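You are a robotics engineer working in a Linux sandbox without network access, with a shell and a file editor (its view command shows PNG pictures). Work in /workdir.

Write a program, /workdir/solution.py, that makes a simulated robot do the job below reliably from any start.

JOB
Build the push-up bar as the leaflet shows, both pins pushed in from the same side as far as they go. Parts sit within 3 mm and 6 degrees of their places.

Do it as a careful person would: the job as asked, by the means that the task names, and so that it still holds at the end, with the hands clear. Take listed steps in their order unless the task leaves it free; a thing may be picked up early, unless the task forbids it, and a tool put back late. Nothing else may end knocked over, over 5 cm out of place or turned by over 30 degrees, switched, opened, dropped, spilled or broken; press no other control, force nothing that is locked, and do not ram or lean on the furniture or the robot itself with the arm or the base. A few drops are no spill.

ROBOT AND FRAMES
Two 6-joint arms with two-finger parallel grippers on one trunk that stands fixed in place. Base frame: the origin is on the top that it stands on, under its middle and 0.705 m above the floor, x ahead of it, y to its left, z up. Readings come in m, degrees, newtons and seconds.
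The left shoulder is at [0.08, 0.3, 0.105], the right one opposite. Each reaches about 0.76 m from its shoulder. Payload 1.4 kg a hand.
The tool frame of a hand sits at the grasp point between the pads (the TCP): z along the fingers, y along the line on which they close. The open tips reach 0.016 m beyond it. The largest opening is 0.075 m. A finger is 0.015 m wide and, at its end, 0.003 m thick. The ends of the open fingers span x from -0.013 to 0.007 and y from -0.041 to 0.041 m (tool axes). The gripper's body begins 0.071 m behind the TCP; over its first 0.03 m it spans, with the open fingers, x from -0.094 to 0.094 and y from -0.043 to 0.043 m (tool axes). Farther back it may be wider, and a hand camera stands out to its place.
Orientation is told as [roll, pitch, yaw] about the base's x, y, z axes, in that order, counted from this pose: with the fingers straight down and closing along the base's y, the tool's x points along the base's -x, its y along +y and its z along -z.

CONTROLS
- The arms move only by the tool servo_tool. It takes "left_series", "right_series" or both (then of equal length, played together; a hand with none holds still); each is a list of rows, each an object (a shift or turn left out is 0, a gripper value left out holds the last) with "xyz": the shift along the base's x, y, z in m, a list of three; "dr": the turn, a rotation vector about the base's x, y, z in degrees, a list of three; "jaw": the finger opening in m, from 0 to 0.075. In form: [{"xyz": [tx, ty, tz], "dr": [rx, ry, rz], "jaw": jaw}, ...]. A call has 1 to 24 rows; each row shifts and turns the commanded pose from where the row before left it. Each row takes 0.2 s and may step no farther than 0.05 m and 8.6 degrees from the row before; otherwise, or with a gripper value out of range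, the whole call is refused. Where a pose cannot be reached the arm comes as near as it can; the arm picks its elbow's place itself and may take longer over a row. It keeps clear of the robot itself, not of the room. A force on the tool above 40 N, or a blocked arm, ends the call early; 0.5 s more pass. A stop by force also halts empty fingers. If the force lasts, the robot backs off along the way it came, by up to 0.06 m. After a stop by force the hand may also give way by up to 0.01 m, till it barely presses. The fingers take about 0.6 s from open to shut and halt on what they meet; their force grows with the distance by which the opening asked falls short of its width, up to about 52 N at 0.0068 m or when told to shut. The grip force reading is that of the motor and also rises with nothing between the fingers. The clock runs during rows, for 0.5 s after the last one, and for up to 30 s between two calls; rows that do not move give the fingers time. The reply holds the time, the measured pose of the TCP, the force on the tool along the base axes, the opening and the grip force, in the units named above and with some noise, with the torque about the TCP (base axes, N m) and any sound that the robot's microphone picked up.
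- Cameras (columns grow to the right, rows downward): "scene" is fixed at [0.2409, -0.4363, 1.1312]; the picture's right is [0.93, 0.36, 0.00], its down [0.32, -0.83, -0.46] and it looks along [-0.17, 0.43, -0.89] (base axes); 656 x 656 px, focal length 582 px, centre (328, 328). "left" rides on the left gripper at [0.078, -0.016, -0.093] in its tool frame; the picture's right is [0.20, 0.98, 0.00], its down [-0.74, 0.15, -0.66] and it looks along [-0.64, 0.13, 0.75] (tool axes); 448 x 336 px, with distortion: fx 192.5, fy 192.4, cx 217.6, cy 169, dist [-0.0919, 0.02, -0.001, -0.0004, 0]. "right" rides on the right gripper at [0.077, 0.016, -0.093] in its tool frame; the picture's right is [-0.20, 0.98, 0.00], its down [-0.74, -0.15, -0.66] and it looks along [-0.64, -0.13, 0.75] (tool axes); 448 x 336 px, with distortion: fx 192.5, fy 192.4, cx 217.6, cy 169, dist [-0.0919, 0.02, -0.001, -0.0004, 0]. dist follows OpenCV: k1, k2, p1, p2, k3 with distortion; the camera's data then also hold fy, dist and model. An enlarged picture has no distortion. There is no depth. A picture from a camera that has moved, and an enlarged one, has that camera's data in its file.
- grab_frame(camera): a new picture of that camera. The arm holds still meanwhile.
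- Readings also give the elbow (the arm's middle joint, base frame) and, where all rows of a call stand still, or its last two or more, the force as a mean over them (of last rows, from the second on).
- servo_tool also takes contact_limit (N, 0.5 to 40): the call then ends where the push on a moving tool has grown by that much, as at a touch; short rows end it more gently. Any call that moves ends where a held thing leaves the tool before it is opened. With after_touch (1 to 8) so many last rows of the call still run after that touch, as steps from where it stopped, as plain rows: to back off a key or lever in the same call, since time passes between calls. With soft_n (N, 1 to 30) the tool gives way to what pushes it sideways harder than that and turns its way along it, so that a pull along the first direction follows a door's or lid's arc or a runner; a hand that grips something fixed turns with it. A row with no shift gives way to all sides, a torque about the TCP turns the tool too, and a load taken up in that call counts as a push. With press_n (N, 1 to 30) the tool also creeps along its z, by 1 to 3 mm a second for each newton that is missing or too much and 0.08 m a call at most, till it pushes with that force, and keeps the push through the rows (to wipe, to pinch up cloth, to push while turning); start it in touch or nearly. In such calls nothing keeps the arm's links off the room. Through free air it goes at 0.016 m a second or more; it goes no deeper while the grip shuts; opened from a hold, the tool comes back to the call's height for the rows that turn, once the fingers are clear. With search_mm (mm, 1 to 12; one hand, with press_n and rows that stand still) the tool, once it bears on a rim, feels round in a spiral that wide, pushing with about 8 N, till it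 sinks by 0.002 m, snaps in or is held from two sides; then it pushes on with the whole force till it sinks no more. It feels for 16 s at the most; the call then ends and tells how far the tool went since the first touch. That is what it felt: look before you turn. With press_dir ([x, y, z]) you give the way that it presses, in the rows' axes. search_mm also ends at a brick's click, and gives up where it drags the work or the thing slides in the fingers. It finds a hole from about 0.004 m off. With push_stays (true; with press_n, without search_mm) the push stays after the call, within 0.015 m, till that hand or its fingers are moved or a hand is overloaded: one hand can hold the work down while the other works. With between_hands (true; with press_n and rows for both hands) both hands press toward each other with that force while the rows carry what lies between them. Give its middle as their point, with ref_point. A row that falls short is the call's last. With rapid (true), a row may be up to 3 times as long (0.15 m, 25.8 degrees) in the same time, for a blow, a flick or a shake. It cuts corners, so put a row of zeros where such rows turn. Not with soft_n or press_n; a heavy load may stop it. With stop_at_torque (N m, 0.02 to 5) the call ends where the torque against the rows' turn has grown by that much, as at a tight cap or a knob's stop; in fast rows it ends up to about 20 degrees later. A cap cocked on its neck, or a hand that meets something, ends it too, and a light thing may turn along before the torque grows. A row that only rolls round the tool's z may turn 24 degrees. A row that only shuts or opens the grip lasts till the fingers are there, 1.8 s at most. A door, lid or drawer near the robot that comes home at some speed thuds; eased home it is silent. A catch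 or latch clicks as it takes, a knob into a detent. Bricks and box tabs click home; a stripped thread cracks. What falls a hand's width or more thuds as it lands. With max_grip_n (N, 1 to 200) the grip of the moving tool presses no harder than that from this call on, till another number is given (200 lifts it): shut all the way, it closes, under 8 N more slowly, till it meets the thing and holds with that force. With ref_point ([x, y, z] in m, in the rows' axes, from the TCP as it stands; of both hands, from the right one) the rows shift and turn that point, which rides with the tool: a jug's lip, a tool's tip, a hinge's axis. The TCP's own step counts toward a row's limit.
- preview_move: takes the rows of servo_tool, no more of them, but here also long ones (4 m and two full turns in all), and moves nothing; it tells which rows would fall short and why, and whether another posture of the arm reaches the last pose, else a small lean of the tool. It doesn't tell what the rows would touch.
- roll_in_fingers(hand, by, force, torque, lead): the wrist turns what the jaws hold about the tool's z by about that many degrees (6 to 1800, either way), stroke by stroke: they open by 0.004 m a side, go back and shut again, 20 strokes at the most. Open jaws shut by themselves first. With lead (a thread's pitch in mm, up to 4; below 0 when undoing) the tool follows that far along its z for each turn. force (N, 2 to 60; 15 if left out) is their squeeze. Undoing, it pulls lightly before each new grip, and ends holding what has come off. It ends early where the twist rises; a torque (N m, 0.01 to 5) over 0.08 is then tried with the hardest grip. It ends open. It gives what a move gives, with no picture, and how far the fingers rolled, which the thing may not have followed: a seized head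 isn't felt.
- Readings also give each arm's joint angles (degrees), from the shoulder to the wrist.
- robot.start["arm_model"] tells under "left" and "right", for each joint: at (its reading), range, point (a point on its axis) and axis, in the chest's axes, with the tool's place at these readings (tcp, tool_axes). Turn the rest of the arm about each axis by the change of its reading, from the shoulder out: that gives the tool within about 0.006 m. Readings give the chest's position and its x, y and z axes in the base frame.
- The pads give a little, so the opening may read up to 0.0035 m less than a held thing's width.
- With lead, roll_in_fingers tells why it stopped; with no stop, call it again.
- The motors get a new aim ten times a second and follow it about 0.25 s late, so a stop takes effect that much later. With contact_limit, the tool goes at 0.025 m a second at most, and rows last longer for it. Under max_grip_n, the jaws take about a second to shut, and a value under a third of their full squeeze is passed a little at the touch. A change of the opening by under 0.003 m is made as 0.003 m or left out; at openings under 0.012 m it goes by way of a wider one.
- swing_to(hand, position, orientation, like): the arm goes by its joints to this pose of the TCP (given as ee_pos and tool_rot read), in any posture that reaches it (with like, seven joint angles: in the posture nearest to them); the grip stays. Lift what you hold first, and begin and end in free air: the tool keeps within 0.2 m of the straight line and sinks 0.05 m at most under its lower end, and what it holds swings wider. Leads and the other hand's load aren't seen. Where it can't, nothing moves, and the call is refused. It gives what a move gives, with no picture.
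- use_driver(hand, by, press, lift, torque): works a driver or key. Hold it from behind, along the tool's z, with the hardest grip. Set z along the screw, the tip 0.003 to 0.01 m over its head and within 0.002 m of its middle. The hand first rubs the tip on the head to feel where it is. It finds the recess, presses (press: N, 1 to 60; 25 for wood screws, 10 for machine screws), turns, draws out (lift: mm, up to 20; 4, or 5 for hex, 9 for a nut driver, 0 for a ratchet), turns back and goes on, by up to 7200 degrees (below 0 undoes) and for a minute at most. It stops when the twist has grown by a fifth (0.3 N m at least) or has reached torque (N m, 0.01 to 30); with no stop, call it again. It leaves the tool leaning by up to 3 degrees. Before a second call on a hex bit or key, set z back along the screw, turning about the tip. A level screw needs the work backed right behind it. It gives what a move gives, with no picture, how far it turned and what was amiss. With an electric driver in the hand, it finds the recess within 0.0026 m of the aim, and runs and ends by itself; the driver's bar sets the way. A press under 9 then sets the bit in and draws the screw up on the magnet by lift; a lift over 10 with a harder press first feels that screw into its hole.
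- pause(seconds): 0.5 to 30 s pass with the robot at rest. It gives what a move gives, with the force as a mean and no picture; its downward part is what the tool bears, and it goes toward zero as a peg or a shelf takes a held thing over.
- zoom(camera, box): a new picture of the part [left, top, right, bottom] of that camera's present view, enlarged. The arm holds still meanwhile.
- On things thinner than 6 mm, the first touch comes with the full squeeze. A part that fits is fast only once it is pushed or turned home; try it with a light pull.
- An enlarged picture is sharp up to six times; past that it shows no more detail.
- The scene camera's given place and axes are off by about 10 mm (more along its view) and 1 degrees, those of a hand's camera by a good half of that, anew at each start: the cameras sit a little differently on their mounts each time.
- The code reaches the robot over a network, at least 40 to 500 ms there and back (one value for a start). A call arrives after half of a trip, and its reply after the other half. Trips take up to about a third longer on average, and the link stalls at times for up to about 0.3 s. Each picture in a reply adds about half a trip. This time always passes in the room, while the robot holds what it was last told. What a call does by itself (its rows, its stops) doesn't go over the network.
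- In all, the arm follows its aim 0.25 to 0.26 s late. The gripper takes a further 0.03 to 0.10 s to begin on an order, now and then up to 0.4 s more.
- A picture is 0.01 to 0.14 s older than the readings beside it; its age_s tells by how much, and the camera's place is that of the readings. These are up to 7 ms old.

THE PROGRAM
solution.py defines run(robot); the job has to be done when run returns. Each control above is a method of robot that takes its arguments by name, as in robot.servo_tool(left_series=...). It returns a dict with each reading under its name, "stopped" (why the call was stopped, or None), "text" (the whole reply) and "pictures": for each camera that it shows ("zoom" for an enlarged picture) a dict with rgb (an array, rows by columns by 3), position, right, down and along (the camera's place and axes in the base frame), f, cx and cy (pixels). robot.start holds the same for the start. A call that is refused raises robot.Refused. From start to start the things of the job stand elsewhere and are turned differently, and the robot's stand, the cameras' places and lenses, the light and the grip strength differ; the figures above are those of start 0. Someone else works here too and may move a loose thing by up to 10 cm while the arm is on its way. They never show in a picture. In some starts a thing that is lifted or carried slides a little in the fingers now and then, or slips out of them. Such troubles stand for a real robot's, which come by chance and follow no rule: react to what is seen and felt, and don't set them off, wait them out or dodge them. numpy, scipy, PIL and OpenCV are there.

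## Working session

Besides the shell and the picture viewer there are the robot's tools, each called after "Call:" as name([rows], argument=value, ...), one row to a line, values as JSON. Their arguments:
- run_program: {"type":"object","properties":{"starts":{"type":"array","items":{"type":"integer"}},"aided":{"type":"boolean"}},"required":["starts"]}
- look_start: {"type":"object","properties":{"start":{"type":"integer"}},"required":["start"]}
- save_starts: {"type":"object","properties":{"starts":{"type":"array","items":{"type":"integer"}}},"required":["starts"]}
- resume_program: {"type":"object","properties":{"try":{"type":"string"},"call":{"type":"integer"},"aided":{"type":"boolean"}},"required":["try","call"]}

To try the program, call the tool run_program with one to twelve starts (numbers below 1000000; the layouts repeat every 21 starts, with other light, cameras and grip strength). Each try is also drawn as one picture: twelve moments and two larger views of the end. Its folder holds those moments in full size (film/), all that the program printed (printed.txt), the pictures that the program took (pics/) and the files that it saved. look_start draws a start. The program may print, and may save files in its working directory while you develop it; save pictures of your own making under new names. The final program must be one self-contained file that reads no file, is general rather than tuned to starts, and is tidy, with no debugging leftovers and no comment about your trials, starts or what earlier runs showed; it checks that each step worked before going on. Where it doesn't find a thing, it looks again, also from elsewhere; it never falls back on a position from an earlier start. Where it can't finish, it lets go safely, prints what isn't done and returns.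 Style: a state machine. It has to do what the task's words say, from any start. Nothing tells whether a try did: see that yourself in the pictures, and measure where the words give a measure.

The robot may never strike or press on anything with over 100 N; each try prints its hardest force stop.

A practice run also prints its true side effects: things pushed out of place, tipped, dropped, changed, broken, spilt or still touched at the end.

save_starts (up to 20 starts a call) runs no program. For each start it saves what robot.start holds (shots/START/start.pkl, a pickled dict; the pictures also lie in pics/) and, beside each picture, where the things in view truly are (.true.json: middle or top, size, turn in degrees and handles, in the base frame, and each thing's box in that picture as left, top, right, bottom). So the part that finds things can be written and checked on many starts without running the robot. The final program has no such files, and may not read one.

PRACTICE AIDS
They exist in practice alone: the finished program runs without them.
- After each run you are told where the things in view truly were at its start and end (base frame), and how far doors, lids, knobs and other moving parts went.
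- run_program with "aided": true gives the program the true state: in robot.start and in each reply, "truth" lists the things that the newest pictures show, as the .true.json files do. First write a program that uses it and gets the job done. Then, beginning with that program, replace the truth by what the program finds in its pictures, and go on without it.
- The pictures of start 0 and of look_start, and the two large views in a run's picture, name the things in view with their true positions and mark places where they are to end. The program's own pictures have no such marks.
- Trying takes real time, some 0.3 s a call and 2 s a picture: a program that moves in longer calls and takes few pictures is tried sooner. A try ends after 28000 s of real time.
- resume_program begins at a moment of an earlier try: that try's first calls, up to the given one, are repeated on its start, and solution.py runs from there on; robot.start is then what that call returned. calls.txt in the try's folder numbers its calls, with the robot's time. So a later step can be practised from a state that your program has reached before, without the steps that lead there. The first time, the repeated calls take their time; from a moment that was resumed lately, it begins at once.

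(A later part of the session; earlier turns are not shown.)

```bash
cd /workdir; ls -la . src tmp runs | head -120; wc -l src/*.py
```

```text
.:
total 48
drwxr-xr-x  8 agent agent  4096 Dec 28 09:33 .
drwxr-xr-x 22 root  root   4096 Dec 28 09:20 ..
drwxr-xr-x  2 agent agent  4096 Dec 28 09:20 pics
drwxr-xr-x 12 agent agent  4096 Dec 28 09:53 runs
drwxr-xr-x 22 agent agent  4096 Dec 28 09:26 shots
-rw-r--r--  1 agent agent 13103 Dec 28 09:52 solution.py
drwxr-xr-x  2 agent agent  4096 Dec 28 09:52 src
drwxr-xr-x  3 agent agent  4096 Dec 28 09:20 start0
drwxr-xr-x  2 agent agent  4096 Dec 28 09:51 tmp

runs:
total 48
drwxr-xr-x 12 agent agent 4096 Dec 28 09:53 .
drwxr-xr-x  8 agent agent 4096 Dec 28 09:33 ..
drwxr-xr-x  3 agent agent 4096 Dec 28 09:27 002_start1
drwxr-xr-x  4 agent agent 4096 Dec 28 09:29 003_start0
drwxr-xr-x  4 agent agent 4096 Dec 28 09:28 003_start10
drwxr-xr-x  4 agent agent 4096 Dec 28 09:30 004_start0
drwxr-xr-x  4 agent agent 4096 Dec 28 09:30 004_start10
drwxr-xr-x  4 agent agent 4096 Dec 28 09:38 005_start0
drwxr-xr-x  4 agent agent 4096 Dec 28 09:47 006_start10
drwxr-xr-x  4 agent agent 4096 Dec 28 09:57 007_start14
drwxr-xr-x  4 agent agent 4096 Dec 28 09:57 007_start2
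drwxr-xr-x  4 agent agent 4096 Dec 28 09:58 007_start3

src:
total 52
drwxr-xr-x 2 agent agent  4096 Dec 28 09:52 .
drwxr-xr-x 8 agent agent  4096 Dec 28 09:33 ..
-rw-r--r-- 1 agent agent  5649 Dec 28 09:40 arm.py
-rw-r--r-- 1 agent agent  1432 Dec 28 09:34 dev.py
-rw-r--r-- 1 agent agent  1358 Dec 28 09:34 e1.py
-rw-r--r-- 1 agent agent  2945 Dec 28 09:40 e2.py
-rw-r--r-- 1 agent agent  1997 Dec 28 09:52 e3.py
-rw-r--r-- 1 agent agent  4025 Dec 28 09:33 kin.py
-rw-r--r-- 1 agent agent 14609 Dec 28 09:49 vis.py

tmp:
total 18128
drwxr-xr-x 2 agent agent    4096 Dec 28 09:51 .
drwxr-xr-x 8 agent agent    4096 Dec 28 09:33 ..
-rw-r--r-- 1 agent agent    1162 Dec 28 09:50 D.pkl
-rw-r--r-- 1 agent agent 1723102 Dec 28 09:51 a.png
-rw-r--r-- 1 agent agent 2041728 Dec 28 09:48 b.png
-rw-r--r-- 1 agent agent    5352 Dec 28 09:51 cal0.py
-rw-r--r-- 1 agent agent     917 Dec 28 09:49 cal1.py
-rw-r--r-- 1 agent agent    2278 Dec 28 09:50 cal2.py
-rw-r--r-- 1 agent agent     278 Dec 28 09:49 cam10.pkl
-rw-r--r-- 1 agent agent     976 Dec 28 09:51 fing0.py
-rw-r--r-- 1 agent agent    2606 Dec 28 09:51 fing1.py
-rw-r--r-- 1 agent agent     593 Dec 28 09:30 grid.py
-rw-r--r-- 1 agent agent    1055 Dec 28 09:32 kin0.py
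-rw-r--r-- 1 agent agent     367 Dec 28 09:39 lay.py
-rw-r--r-- 1 agent agent 2979378 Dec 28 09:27 m0.png
-rw-r--r-- 1 agent agent 3031248 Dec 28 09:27 m1.png
-rw-r--r-- 1 agent agent 2901818 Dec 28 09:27 m2.png
-rw-r--r-- 1 agent agent 2847850 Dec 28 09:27 m3.png
-rw-r--r-- 1 agent agent 2950433 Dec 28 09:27 m4.png
-rw-r--r-- 1 agent agent     909 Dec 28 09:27 mont.py
-rw-r--r-- 1 agent agent    1965 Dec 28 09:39 reach.py
-rw-r--r-- 1 agent agent     642 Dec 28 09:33 t1.py
-rw-r--r-- 1 agent agent    1039 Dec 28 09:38 t2.py
  121 src/arm.py
   31 src/dev.py
   30 src/e1.py
   54 src/e2.py
   27 src/e3.py
  130 src/kin.py
  289 src/vis.py
  682 total
```

```bash
cd /workdir; cat src/kin.py src/arm.py src/dev.py
```

```text
import math
import numpy as np
import cv2
from scipy.spatial.transform import Rotation

# ---------------------------------------------------------------- geometry

EX, EY, EZ = np.eye(3)


def unit(v):
    v = np.asarray(v, float)
    return v / np.linalg.norm(v)


def rot(vector):
    """Rotation matrix of a rotation vector in radians."""
    return cv2.Rodrigues(np.asarray(vector, float).reshape(3, 1))[0]


def turn(axis, degrees):
    return rot(unit(axis) * math.radians(degrees))


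def rotvec(matrix):
    return Rotation.from_matrix(matrix).as_rotvec()


def pose(position=(0, 0, 0), rotation=None):
    out = np.eye(4)
    out[:3, 3] = position
    if rotation is not None:
        out[:3, :3] = rotation
    return out


def inv(t):
    return pose(-t[:3, :3].T @ t[:3, 3], t[:3, :3].T)


def apply(t, points):
    return np.asarray(points, float) @ t[:3, :3].T + t[:3, 3]


def shifted(t, shift):
    return pose(t[:3, 3] + shift, t[:3, :3])


def gap(a, b):
    """Distance in m and angle in degrees between two poses."""
    return (np.linalg.norm(a[:3, 3] - b[:3, 3]),
            math.degrees(np.linalg.norm(rotvec(a[:3, :3] @ b[:3, :3].T))))


def between(a, b, share):
    return pose(a[:3, 3] + share * (b[:3, 3] - a[:3, 3]),
                rot(share * rotvec(b[:3, :3] @ a[:3, :3].T)) @ a[:3, :3])


def heading(t):
    return math.degrees(math.atan2(t[1, 0], t[0, 0]))


# -------------------------------------------------------------- kinematics

TOOL_DOWN = np.diag([-1.0, 1.0, -1.0])
JOINT_LOW = np.array([-148.0, -88, 2, -88, 2, -118])
JOINT_HIGH = np.array([173.0, 118, 175, 88, 178, 118])
UPPER_ARM, FOREARM, FOREARM_RISE, WRIST_LINK = 0.264, 0.245, 0.06, 0.074
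SHOULDER_OUT, SHOULDER_UP = 0.02, 0.105
WRIST_TO_TCP = np.array([0.044, 0.0, 0.1662])
SIDE = {"left": 1.0, "right": -1.0}


def arm_foot(hand):
    return np.array([0.06, 0.3 * SIDE[hand], 0.0])


def forward(hand, q):
    """Tool pose and the points shoulder, elbow, forearm's end and wrist."""
    s = SIDE[hand]
    r = turn(EZ, -s * q[0])
    shoulder = arm_foot(hand) + r @ [SHOULDER_OUT, 0, SHOULDER_UP]
    r = r @ turn(EY, q[1])
    elbow = shoulder + r @ [0, 0, UPPER_ARM]
    r = r @ turn(EY, q[2] - 90)
    end = elbow + r @ [FOREARM, 0, FOREARM_RISE]
    r = r @ turn(EY, q[3] - 90)
    wrist = end + r @ [0, 0, -WRIST_LINK]
    r = r @ turn(EX, s * (q[4] - 90)) @ turn(EZ, s * q[5]) @ TOOL_DOWN
    return pose(wrist + r @ WRIST_TO_TCP, r), (shoulder, elbow, end, wrist)


def inverse(hand, tool):
    """Joint angles for a tool pose (elbow up), or None beyond the arm's length."""
    s = SIDE[hand]
    wrist = tool[:3, 3] - tool[:3, :3] @ WRIST_TO_TCP - arm_foot(hand)
    bearing = math.degrees(math.atan2(wrist[1], wrist[0]))
    r = turn(EZ, -bearing) @ tool[:3, :3] @ TOOL_DOWN
    pitch = math.atan2(r[0, 2], r[2, 2])
    roll = -math.asin(np.clip(r[1, 2], -1, 1))
    spin = math.atan2(r[1, 0], r[1, 1])
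    out = math.hypot(wrist[0], wrist[1]) + WRIST_LINK * math.sin(pitch) - SHOULDER_OUT
    up = wrist[2] + WRIST_LINK * math.cos(pitch) - SHOULDER_UP
    lower = math.hypot(FOREARM, FOREARM_RISE)
    cosine = (out * out + up * up - UPPER_ARM ** 2 - lower ** 2) / (2 * UPPER_ARM * lower)
    if abs(cosine) >= 1:
        return None
    bend = math.acos(cosine)
    q2 = math.atan2(out, up) - math.atan2(lower * math.sin(bend), UPPER_ARM + lower * cosine)
    q3 = bend + math.atan2(FOREARM_RISE, FOREARM)
    q4 = pitch - q2 - q3 + math.pi
    return np.array([-s * bearing, *np.degrees([q2, q3, q4]),
                     90 + s * math.degrees(roll), s * math.degrees(spin)])


def joint_margin(q):
    if q is None:
        return -90.0
    return float(min((q - JOINT_LOW).min(), (JOINT_HIGH - q).min()))


def read_tool(reply, hand):
    rotation = Rotation.from_euler("xyz", reply[hand + "_tool_rot"], degrees=True).as_matrix()
    return pose(reply[hand + "_ee_pos"], rotation @ TOOL_DOWN)


def read_joints(reply, hand):
    return np.array(reply[hand + "_joint angles"], float)[[0, 1, 3, 4, 5, 6]]


# -------------------------------------------------------------------- arms

class Arm:
    """One arm. Its joints stick until the command leads them by a friction band,
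    so every move adds that lead, joint by joint, in the direction of travel."""

    def __init__(self, robot, hand):
        self.robot, self.hand = robot, hand
        self.note(robot.start)
        self.command = self.tool.copy()
        band = np.array([0.6, 1.2, 1.15, 1.2, 0.45, 0.9])
        self.lead = np.array([-band, band])

    def note(self, reply):
        self.reply = reply
        self.tool = read_tool(reply, self.hand)
        self.q = inverse(self.hand, self.tool)
        if self.q is None:
            self.q = read_joints(reply, self.hand)
        self.width = reply[self.hand + "_grip_width"]

    def lag(self):
        return inverse(self.hand, self.command) - self.q

    def play(self, commands, jaw=None, **options):
        """Sends commanded poses, one row each."""
        for first in range(0, len(commands), 24):
            rows = []
            for goal in commands[first:first + 24]:
                row = {"xyz": (goal[:3, 3] - self.command[:3, 3]).tolist(),
                       "dr": np.degrees(rotvec(goal[:3, :3] @ self.command[:3, :3].T)).tolist()}
                if jaw is not None:
                    row["jaw"] = jaw
                rows.append(row)
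                self.command = goal
            self.note(self.robot.servo_tool(**{self.hand + "_series": rows}, **options))
            if self.reply["stopped"] or "out of reach" in self.reply["text"]:
                print("TROUBLE", self.reply["text"])
                return False
        return True

    def commands_for(self, joints):
        out, last = [], self.command
        for q in joints:
            goal = forward(self.hand, np.clip(q, JOINT_LOW + 0.3, JOINT_HIGH - 0.3))[0]
            distance, angle = gap(last, goal)
            count = max(1, math.ceil(max(distance / 0.048, angle / 8.3)))
            out += [between(last, goal, (k + 1) / count) for k in range(count)]
            last = goal
        return out

    def follow(self, path, learn=True, least=0.06, **options):
        """Takes the joints through the given angles, one row each."""
        start, at, lag, joints = self.q, self.q.copy(), self.lag(), []
        middle, half = self.lead.mean(0), (self.lead[1] - self.lead[0]) / 2
        way = np.zeros(6)
        total = np.abs(path[-1] - start) + np.abs(np.diff([start, *path], axis=0)).sum(0)
        for q in path:
            step = q - at
            way = np.where((total > 2 * least) & (np.abs(step) > 1e-3), np.sign(step), way)
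            wanted = np.where(way != 0, middle + way * half,
                              np.clip(lag, middle - 0.7 * half, middle + 0.7 * half))
            if not joints and np.abs(wanted - lag).max() > 0.3:
                joints.append(at + np.where(way != 0, middle + 0.8 * way * half, wanted))
            lag, at = wanted, np.where(way != 0, q, at)
            joints.append(at + lag)
        done = self.play(self.commands_for(joints), **options)
        if done and learn:
            lag = self.lag()
            for i in np.flatnonzero((way != 0) & ((self.q - start) * way > 0.1)):
                side = int(way[i] > 0)
                self.lead[side, i] += 0.5 * np.clip(lag[i] - self.lead[side, i], -0.5, 0.5)
        return done

    def calibrate(self, swing=2.5):
        """Rocks every joint to find the friction bands and where the command stands."""
        home = self.q.copy()
        sense = np.where(JOINT_HIGH - home < home - JOINT_LOW, -1.0, 1.0)
        sense[1], sense[2] = -1, -1
        lags = {}
        for way in (1, -1):
            now = inverse(self.hand, self.command)
            goal = home + sense * swing * (1.6 if way > 0 else -0.2)
            self.play(self.commands_for([now + (goal - now) * s for s in (0.3, 0.6, 0.85, 1.0)]))
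            lags[way] = self.lag()
        offset, half = (lags[1] + lags[-1]) / 2, np.abs(lags[1] - lags[-1]) / 2
        self.command = forward(self.hand, inverse(self.hand, self.command) - offset)[0]
        self.lead = np.array([-half, half])
        print("calib", self.hand, offset, half)

    def line(self, goal, speed=0.1, **options):
        """Straight move of the tool."""
        distance, angle = gap(self.tool, goal)
        count = max(1, math.ceil(max(distance / (0.2 * speed), angle / (50 * speed))))
        shares = [(k + 1) / count for k in range(count)]
        if count > 2 or distance > 0.008:
            shares.insert(-1, 1 - 0.3 / count)
        path = [inverse(self.hand, between(self.tool, goal, s)) for s in shares]
        if min(map(joint_margin, path)) < 0.5:
            raise RuntimeError("out of reach %s" % path[-1])
        return self.follow(path, **options)

    def swing(self, goal, **options):
        """Move in joint space."""
        q = inverse(self.hand, goal)
        if joint_margin(q) < 0.5:
            raise RuntimeError("out of reach %s" % q)
        count = max(2, math.ceil(max(np.abs(q - self.q).max() / 6.5, gap(self.tool, goal)[0] / 0.03)))
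        shares = [0.3 / count] + [(k + 1) / count for k in range(count - 1)] + [1 - 0.3 / count, 1]
        return self.follow([self.q + s * (q - self.q) for s in shares], **options)

    def settle(self, goal, within=0.0006, tries=3):
        for _ in range(tries):
            distance, angle = gap(self.tool, goal)
            if distance < within and angle < 0.4:
                break
            self.line(goal, speed=0.03)

    def grip(self, opening, **options):
        self.play([self.command], jaw=opening, **options)

# ---------------------------------------------------------------- dev helpers
import pickle as _pickle
np.set_printoptions(precision=4, suppress=True, linewidth=200)
class Rec:
    """records every call"""
    def __init__(self, robot):
        self._r = robot; self.start = robot.start; self.Refused = robot.Refused; self.log = [("start", {}, self._strip(robot.start))]
    def _strip(self, r):
        out = dict(r)
        out["pictures"] = {k: {a: b for a, b in p.items() if a != "rgb"} for k, p in r.get("pictures", {}).items()}
        return out
    def __getattr__(self, name):
        def f(**kw):
            try:
                r = getattr(self._r, name)(**kw)
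            except self.Refused as e:
                self.log.append((name, kw, {"refused": str(e)})); raise
            self.log.append((name, kw, self._strip(r)))
            return r
        return f
    def save(self):
        _pickle.dump(self.log, open("log.pkl", "wb"))
def truth(r, name):
    return [o for o in r["truth"] if o["name"] == name]
def tool_frame(yaw, lean=0.0, side=0.0):
    return turn(EZ, yaw) @ turn(EY, -lean) @ turn(EX, side) @ TOOL_DOWN
def rows_between(a, b, step=0.03, ang=7.0, n=None):
    d, t = gap(a, b)
    n = n or max(1, int(math.ceil(max(d / step, t / ang))))
    return [{"xyz": list(map(float, (b[:3, 3] - a[:3, 3]) / n)), "dr": list(map(float, np.degrees(rotvec(b[:3, :3] @ a[:3, :3].T)) / n))} for _ in range(n)]
```

```bash
cd /workdir; cat src/vis.py; cat src/e3.py
```

```text
# ------------------------------------------------------------------ shapes
from scipy.spatial import ConvexHull


class Shape:
    """Edges that can show in a picture, and convex solids that hide what is behind."""

    def __init__(self):
        self.rows, self.solids, self.corners = [], [], []

    def edge(self, a, b, face1, face2, smooth=False):
        self.rows.append([*a, *b, *face1, *face2, smooth])

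    def solid(self, points):
        planes = ConvexHull(points).equations
        self.solids.append(planes[np.unique(planes.round(6), axis=0, return_index=True)[1]])
        self.corners.append(np.array(points, float))
        return self

    def prism(self, outline, low, high, frame=np.eye(4), caps=(0, 1), solid=True):
        """An anticlockwise outline in the frame's x-y plane, drawn out along its z."""
        ring = [apply(frame, [[x, y, z] for x, y in outline]) for z in (low, high)]
        axis = frame[:3, 2]
        sides = [unit(np.cross(b - a, axis)) for a, b in zip(ring[0], np.roll(ring[0], -1, 0))]
        for i, side in enumerate(sides):
            self.edge(ring[0][i], ring[1][i], sides[i - 1], side)
            for cap in caps:
                self.edge(ring[cap][i], ring[cap][(i + 1) % len(sides)], side, axis * (2 * cap - 1))
        return self.solid(np.vstack(ring)) if solid else self

    def block(self, size, low, high, at=(0, 0), caps=(0, 1)):
        return self.prism(rectangle(*size) + at, low, high, caps=caps)

    def lathe(self, profile, frame=np.eye(4), rims=None, count=36):
        """A convex profile of (radius, z), from low to high, turned about the frame's z."""
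        angles = np.arange(count) * 2 * math.pi / count
        rings = [apply(frame, np.c_[r * np.cos(angles), r * np.sin(angles), np.full(count, z)])
                 for r, z in profile]
        steps = np.diff([(0, profile[0][1]), *profile, (0, profile[-1][1])], axis=0)
        mid = angles + math.pi / count
        faces = [np.c_[dz * np.cos(mid), dz * np.sin(mid), np.full(count, -dr)]
                 @ frame[:3, :3].T / math.hypot(dr, dz) for dr, dz in steps]
        for k, ring in enumerate(rings):
            for i in range(count):
                if rims is None or k in rims:
                    self.edge(ring[i], ring[(i + 1) % count], faces[k][i], faces[k + 1][i])
                if k:
                    self.edge(rings[k - 1][i], ring[i], faces[k][i - 1], faces[k][i], True)
        return self.solid(np.vstack([ring[::2] for ring in rings]))

    def opening(self, outline, frame):
        """The rim of a hole in the face whose outward normal is the frame's z."""
        ring = apply(frame, [[x, y, 0] for x, y in outline])
        for a, b in zip(ring, np.roll(ring, -1, 0)):
            self.edge(a, b, frame[:3, 2], frame[:3, 2])
        return self

    def done(self):
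        self.table = np.array(self.rows, float).reshape(-1, 13)
        self.cloud = np.vstack(self.corners)
        self.balls = [(c.mean(0), np.linalg.norm(c - c.mean(0), axis=1).max()) for c in self.corners]
        return self

    def hides(self, eye, points, margin=-0.0002):
        """Which points lie behind or in a solid, seen from the eye (all in the shape's frame)."""
        hidden = np.zeros(len(points), bool)
        rays = points - eye
        lengths = np.maximum((rays * rays).sum(1), 1e-12)
        for planes, (centre, radius) in zip(self.solids, self.balls):
            share = np.clip(rays @ (centre - eye) / lengths, 0, 1)
            near = np.flatnonzero(~hidden & (np.linalg.norm(
                eye + share[:, None] * rays - centre, axis=1) < radius + 2 * abs(margin)))
            if len(near):
                height = planes[:, :3] @ eye + planes[:, 3] - margin
                slope = rays[near] @ planes[:, :3].T
                cut = -height / np.where(np.abs(slope) < 1e-12, 1e-12, slope)
                enter = np.where(slope < -1e-12, cut, 0).max(1)
                leave = np.where(slope >= -1e-12, cut, 1).min(1)
                hidden[near] = np.maximum(enter, 0) < np.minimum(leave, 1)
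        return hidden


def rectangle(length, width):
    return np.array([[-1, -1], [1, -1], [1, 1], [-1, 1]]) * [length / 2, width / 2]


def circle(radius, count=20):
    angles = np.arange(count) * 2 * math.pi / count
    return radius * np.c_[np.cos(angles), np.sin(angles)]


def rounded(length, width, radius, count=4):
    angles = np.linspace(0, math.pi / 2, count + 1)
    centres = rectangle(length - 2 * radius, width - 2 * radius)
    return np.vstack([c + radius * np.c_[np.cos(angles + k * math.pi / 2), np.sin(angles + k * math.pi / 2)]
                      for k, c in zip((2, 3, 0, 1), centres)])


ALONG_X = pose(rotation=np.array([EY, EZ, EX]).T)


def facing_y(side, y, x, z):
    return pose([x, side * y, z], turn(EX, -90 * side))


# ---------------------------------------------------------------- pictures

class Body:
    """A thing or camera, placed relative to its parent (none: the base frame)."""

    def __init__(self, name, shape=None, local=None, parent=None):
        self.name, self.shape, self.parent = name, shape, parent
        self.local = np.eye(4) if local is None else local

    @property
    def pose(self):
        return self.local if self.parent is None else self.parent.pose @ self.local

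    def place(self, where, parent=None):
        self.parent = parent
        self.local = where if parent is None else inv(parent.pose) @ where

    def chain(self):
        return [self] + (self.parent.chain() if self.parent else [])


def camera_pose(data):
    axes = np.array([data["right"], data["down"], data["along"]], float).T
    return pose(data["position"], Rotation.from_matrix(axes).as_matrix())


class Picture:
    def __init__(self, data, camera):
        self.camera, self.rgb = camera, np.asarray(data["rgb"])
        self.f, self.centre = data["f"], np.array([data["cx"], data["cy"]]) - 0.5
        self.size = np.array(self.rgb.shape[1::-1])
        self.tone = cv2.GaussianBlur(np.sqrt(self.rgb.astype(np.float32) + 12) * 20, (0, 0), 0.8)

    def project(self, points):
        local = apply(inv(self.camera.pose), points)
        depth = np.maximum(local[..., 2], 1e-3)
        return local[..., :2] * (self.f / depth[..., None]) + self.centre, local[..., 2]

    def inside(self, pixels, border=3):
        return ((pixels > border) & (pixels < self.size - 1 - border)).all(-1)

    def sample(self, pixels, image=None):
        pixels = pixels.astype(np.float32)
        return cv2.remap(self.tone if image is None else image, pixels[..., 0], pixels[..., 1],
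                         cv2.INTER_LINEAR, borderMode=cv2.BORDER_REPLICATE)

    def hidden(self, points, blockers):
        eye, out = self.camera.pose[:3, 3], np.zeros(len(points), bool)
        for body, margin in blockers:
            back = inv(body.pose)
            out[~out] = body.shape.hides(apply(back, eye), apply(back, points[~out]), margin)
        return out

    def outline(self, body, blockers, spacing=5.0):
        """Points along the visible edges of a body, and their directions, in its own frame."""
        table, where = body.shape.table, body.pose
        eye = apply(inv(where), self.camera.pose[:3, 3])
        sight = eye - (table[:, :3] + table[:, 3:6]) / 2
        sight /= np.linalg.norm(sight, axis=1)[:, None]
        one, two = (table[:, 6:9] * sight).sum(1), (table[:, 9:12] * sight).sum(1)
        shown = np.where(table[:, 12] > 0, one * two < 0, np.maximum(one, two) > 0.08)
        ids = np.flatnonzero(shown)
        a, b = table[ids, :3], table[ids, 3:6]
        (pa, da), (pb, db) = self.project(apply(where, a)), self.project(apply(where, b))
        lengths = np.minimum(np.linalg.norm(pb - pa, axis=1), 3000) / spacing
        counts = np.diff(np.round(np.r_[0, np.cumsum(lengths)])).astype(int)
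        which = np.repeat(np.arange(len(ids)), counts)
        share = (np.arange(len(which)) - np.repeat(np.cumsum(counts) - counts, counts) + 0.5) / counts[which]
        points = a[which] + share[:, None] * (b - a)[which]
        pixels, depth = self.project(apply(where, points))
        keep = self.inside(pixels) & (depth > 0.02)
        keep[keep] = ~self.hidden(apply(where, points[keep]), blockers)
        ways = (b - a)[which][keep]
        self.debug = (ids[which][keep], share[keep])
        return points[keep], ways / np.linalg.norm(ways, axis=1)[:, None]

    def normals(self, body, points, ways):
        where = body.pose
        pixels = self.project(apply(where, points))[0]
        along = self.project(apply(where, points + 1e-4 * ways))[0] - pixels
        along /= np.maximum(np.linalg.norm(along, axis=1), 1e-9)[:, None]
        return pixels, np.c_[-along[:, 1], along[:, 0]]

    def edges_near(self, pixels, normals, reach):
        """For each pixel, the offset along its normal to the likeliest edge, and its contrast."""
        span = int(math.ceil(reach)) + 2
        steps = np.arange(-span, span + 0.1, 0.5 if reach < 8 else 1.0)
        line = pixels[:, None] + steps[None, :, None] * normals[:, None]
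        side = 1.3 * np.c_[normals[:, 1], -normals[:, 0]][:, None]
        profile = (self.sample(line) + self.sample(line + side) + self.sample(line - side)) / 3
        pitch = steps[1] - steps[0]
        slope = np.linalg.norm(profile[:, 2:] - profile[:, :-2], axis=2) / (2 * pitch)
        left, mid, right = slope[:, :-2], slope[:, 1:-1], slope[:, 2:]
        steps = steps[2:-2]
        score = ((mid >= left) & (mid > right)) * mid / (mid + 12) * np.exp(-(steps / reach) ** 2)
        row, best = np.arange(len(pixels)), score.argmax(1)
        left, mid, right = left[row, best], mid[row, best], right[row, best]
        offset = steps[best] + pitch * np.clip(0.5 * (right - left) / np.maximum(2 * mid - left - right, 1e-6), -1, 1)
        return offset, np.where(score[row, best] > 0, mid, 0)


FAINT = 3.0


def fit(pictures, bodies, free, blockers, reaches=(10, 6, 4, 2.5, 2, 2)):
    """Moves the free bodies until the edges of the bodies lie on edges of the pictures.
    free maps a body to how far it may be off (six values: m, then radians, its own axes)."""
    order = list(free)
    first = {body: body.local.copy() for body in order}
    stiffness = np.concatenate([1 / np.asarray(free[body], float) ** 2 for body in order])
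    for round_, reach in enumerate(reaches):
        if round_ % 2 == 0:
            samples = [(p, body, *p.outline(body, blockers)) for p in pictures for body in bodies]
        matches = []
        for picture, body, points, ways in samples:
            if len(points):
                pixels, normals = picture.normals(body, points, ways)
                offset, contrast = picture.edges_near(pixels, normals, reach)
                weight = (contrast > FAINT) * contrast / (contrast + 10)
                matches.append((picture, body, points, pixels + offset[:, None] * normals, normals, weight))
        for _ in range(3):
            off = np.concatenate([np.r_[d[:3, 3], rotvec(d[:3, :3])]
                                  for d in (inv(first[body]) @ body.local for body in order)])
            matrix, pull = np.diag(stiffness), -stiffness * off
            for picture, body, points, targets, normals, weight in matches:
                world = apply(body.pose, points)
                pixels, depth = picture.project(world)
                miss = ((targets - pixels) * normals).sum(1)
                grade = np.c_[normals * picture.f, -((pixels - picture.centre) * normals).sum(1)]
                grade = (grade / depth[:, None]) @ picture.camera.pose[:3, :3].T
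                rows = np.zeros((len(world), len(off)))
                for sign, chain in ((1, body.chain()), (-1, picture.camera.chain())):
                    for link in chain:
                        if link in free:
                            k, where = 6 * order.index(link), link.pose
                            rows[:, k:k + 3] += sign * grade @ where[:3, :3]
                            rows[:, k + 3:k + 6] += sign * np.cross(world - where[:3, 3], grade) @ where[:3, :3]
                scale = 0.3 * reach
                trust = weight / (1 + (miss / scale) ** 2) ** 2 / (2 * scale) ** 2
                matrix += rows.T @ (rows * trust[:, None])
                pull += rows.T @ (miss * trust)
            step = np.linalg.solve(matrix, pull).reshape(-1, 6)
            for body, move in zip(order, step):
                body.local = body.local @ pose(move[:3], rot(move[3:]))
    return dict(zip(order, np.sqrt(np.diag(np.linalg.inv(matrix))).reshape(-1, 6)))


def support(pictures, body, blockers):
    """The share of a body's visible edge points that lie on an edge, and their number."""
    good = total = 0
    for picture in pictures:
        points, ways = picture.outline(body, blockers)
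        if len(points):
            offset, contrast = picture.edges_near(*picture.normals(body, points, ways), 3)
            good += ((np.abs(offset) < 1.2) & (contrast > FAINT)).sum()
            total += len(points)
    return good / max(total, 1), total


def best_shift(picture, bodies, blockers, reach):
    """The shift in pixels that lays the bodies' edges best on the picture's, and its score."""
    shrink = max(1.0, reach / 16)
    small = cv2.resize(picture.tone, None, fx=1 / shrink, fy=1 / shrink, interpolation=cv2.INTER_AREA)
    small = cv2.GaussianBlur(small, (0, 0), 0.7)
    gx, gy = cv2.Scharr(small, -1, 1, 0) / 32, cv2.Scharr(small, -1, 0, 1) / 32
    xx, yy, xy = (gx * gx).sum(2), (gy * gy).sum(2), (gx * gy).sum(2)
    power = xx + yy + 1e-6
    field = np.dstack([xx - yy, 2 * xy]) * (np.sqrt(power) / (np.sqrt(power) + 12) / power)[..., None]
    found = [picture.normals(body, *picture.outline(body, blockers, 3 * shrink)) for body in bodies]
    pixels, normals = (np.vstack(part) for part in zip(*found))
    if len(pixels) < 8:
        return np.zeros(2), 0.0
    span = int(math.ceil(reach / shrink))
    field = np.pad(field, ((span + 1, span + 1), (span + 1, span + 1), (0, 0)))
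    cells = np.round((pixels + 0.5) / shrink - 0.5).astype(int) + 1
    doubled = np.c_[normals[:, 0] ** 2 - normals[:, 1] ** 2, 2 * normals[:, 0] * normals[:, 1]]
    votes = np.zeros((2 * span + 1,) * 2)
    for (u, v), direction in zip(cells, doubled):
        votes += field[v:v + 2 * span + 1, u:u + 2 * span + 1] @ direction
    grid = np.arange(-span, span + 1)
    votes *= (1 - 0.15 * (grid[:, None] ** 2 + grid[None] ** 2) / span ** 2) / len(cells)
    v, u = np.unravel_index(votes.argmax(), votes.shape)
    return np.array([grid[u], grid[v]]) * shrink, float(votes[v, u])

def run(robot):
    robot = Rec(robot)
    try: go(robot)
    finally: robot.save()
def zoom_at(robot, cam, p, P, half):
    d=np.array(P)-p['position']; z=d@p['along']; u=p['cx']+p['f']*(d@p['right'])/z; v=p['cy']+p['f']*(d@p['down'])/z; h=half*p['f']/z
    H,W=p['rgb'].shape[:2]; hv=h*H/W
    return robot.zoom(camera=cam, box=[int(max(0,u-h)),int(max(0,v-hv)),int(min(W,u+h)),int(min(H,v+hv))])
def go(robot):
    s = robot.start; sc=s['pictures']['scene']
    L=Arm(robot,'left'); R=Arm(robot,'right')
    L.line(pose(L.tool[:3,3]+[0.01,0,0.06], tool_frame(0,12)))
    L.calibrate(); R.calibrate()
    so=truth(s,'bar sole')[0]; tr=truth(s,'bar tray')[0]
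    S=pose(so['centre'][:2]+[0],turn(EZ,so['yaw'])); Tr=pose(tr['centre'][:2]+[0],turn(EZ,tr['yaw']))
    def visit(a,T):
        if joint_margin(inverse(a.hand,T))<4: print('skip',inverse(a.hand,T)); return
        a.swing(T); robot.zoom(camera=a.hand,box=[0,0,448,336])
    for p,yaw,lean in (((-.105,.055,.19),0,20),((-.035,.055,.19),0,25),((0.04,.055,.2),-40,30),((0.0,-.05,.18),-50,25),((0.0,-.05,.18),-90,25),((-0.03,-.05,.16),0,15),((-.1,0,.2),-60,15)):
        visit(L,pose(apply(Tr,p),tool_frame(tr['yaw']+yaw,lean)))
    for p,yaw,lean in (((.105,0,.15),0,10),((.105,0,.15),-45,15),((.105,-.05,.14),-90,15),((.105,0,.15),-180,20),((0,0,.15),-180,20),((0,0,.13),-180,20),((0,0,.11),-180,20),((-.07,0,.14),-180,30),((-.06,-0.08,.13),-90,25),((0,-0.08,.13),-90,20),((0,-0.06,.13),-90,20),((0,-0.04,.13),-90,20)):
        visit(L,pose(apply(S,p),tool_frame(so['yaw']+yaw,lean)))
    L.swing(pose([.4,.15,.22],tool_frame(-20,25)));L.swing(pose([.2,.5,.26],tool_frame(50,30)))
    zoom_at(robot,'scene',sc,so['centre'],0.17); zoom_at(robot,'scene',sc,tr['centre'],0.2)
    for p,yaw,lean in (((0,-.1,.14),45,20),((0.1,-.1,.12),90,5),((0.1,-.08,.12),90,5),((0.1,-.06,.12),90,5),((0.05,0,.15),0,20),((-0.05,-.08,.12),90,0),((0,-.05,.15),60,35),((0.1,-.05,.15),20,35)):
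        visit(R,pose(apply(S,p),tool_frame(so['yaw']+yaw,lean)))
```

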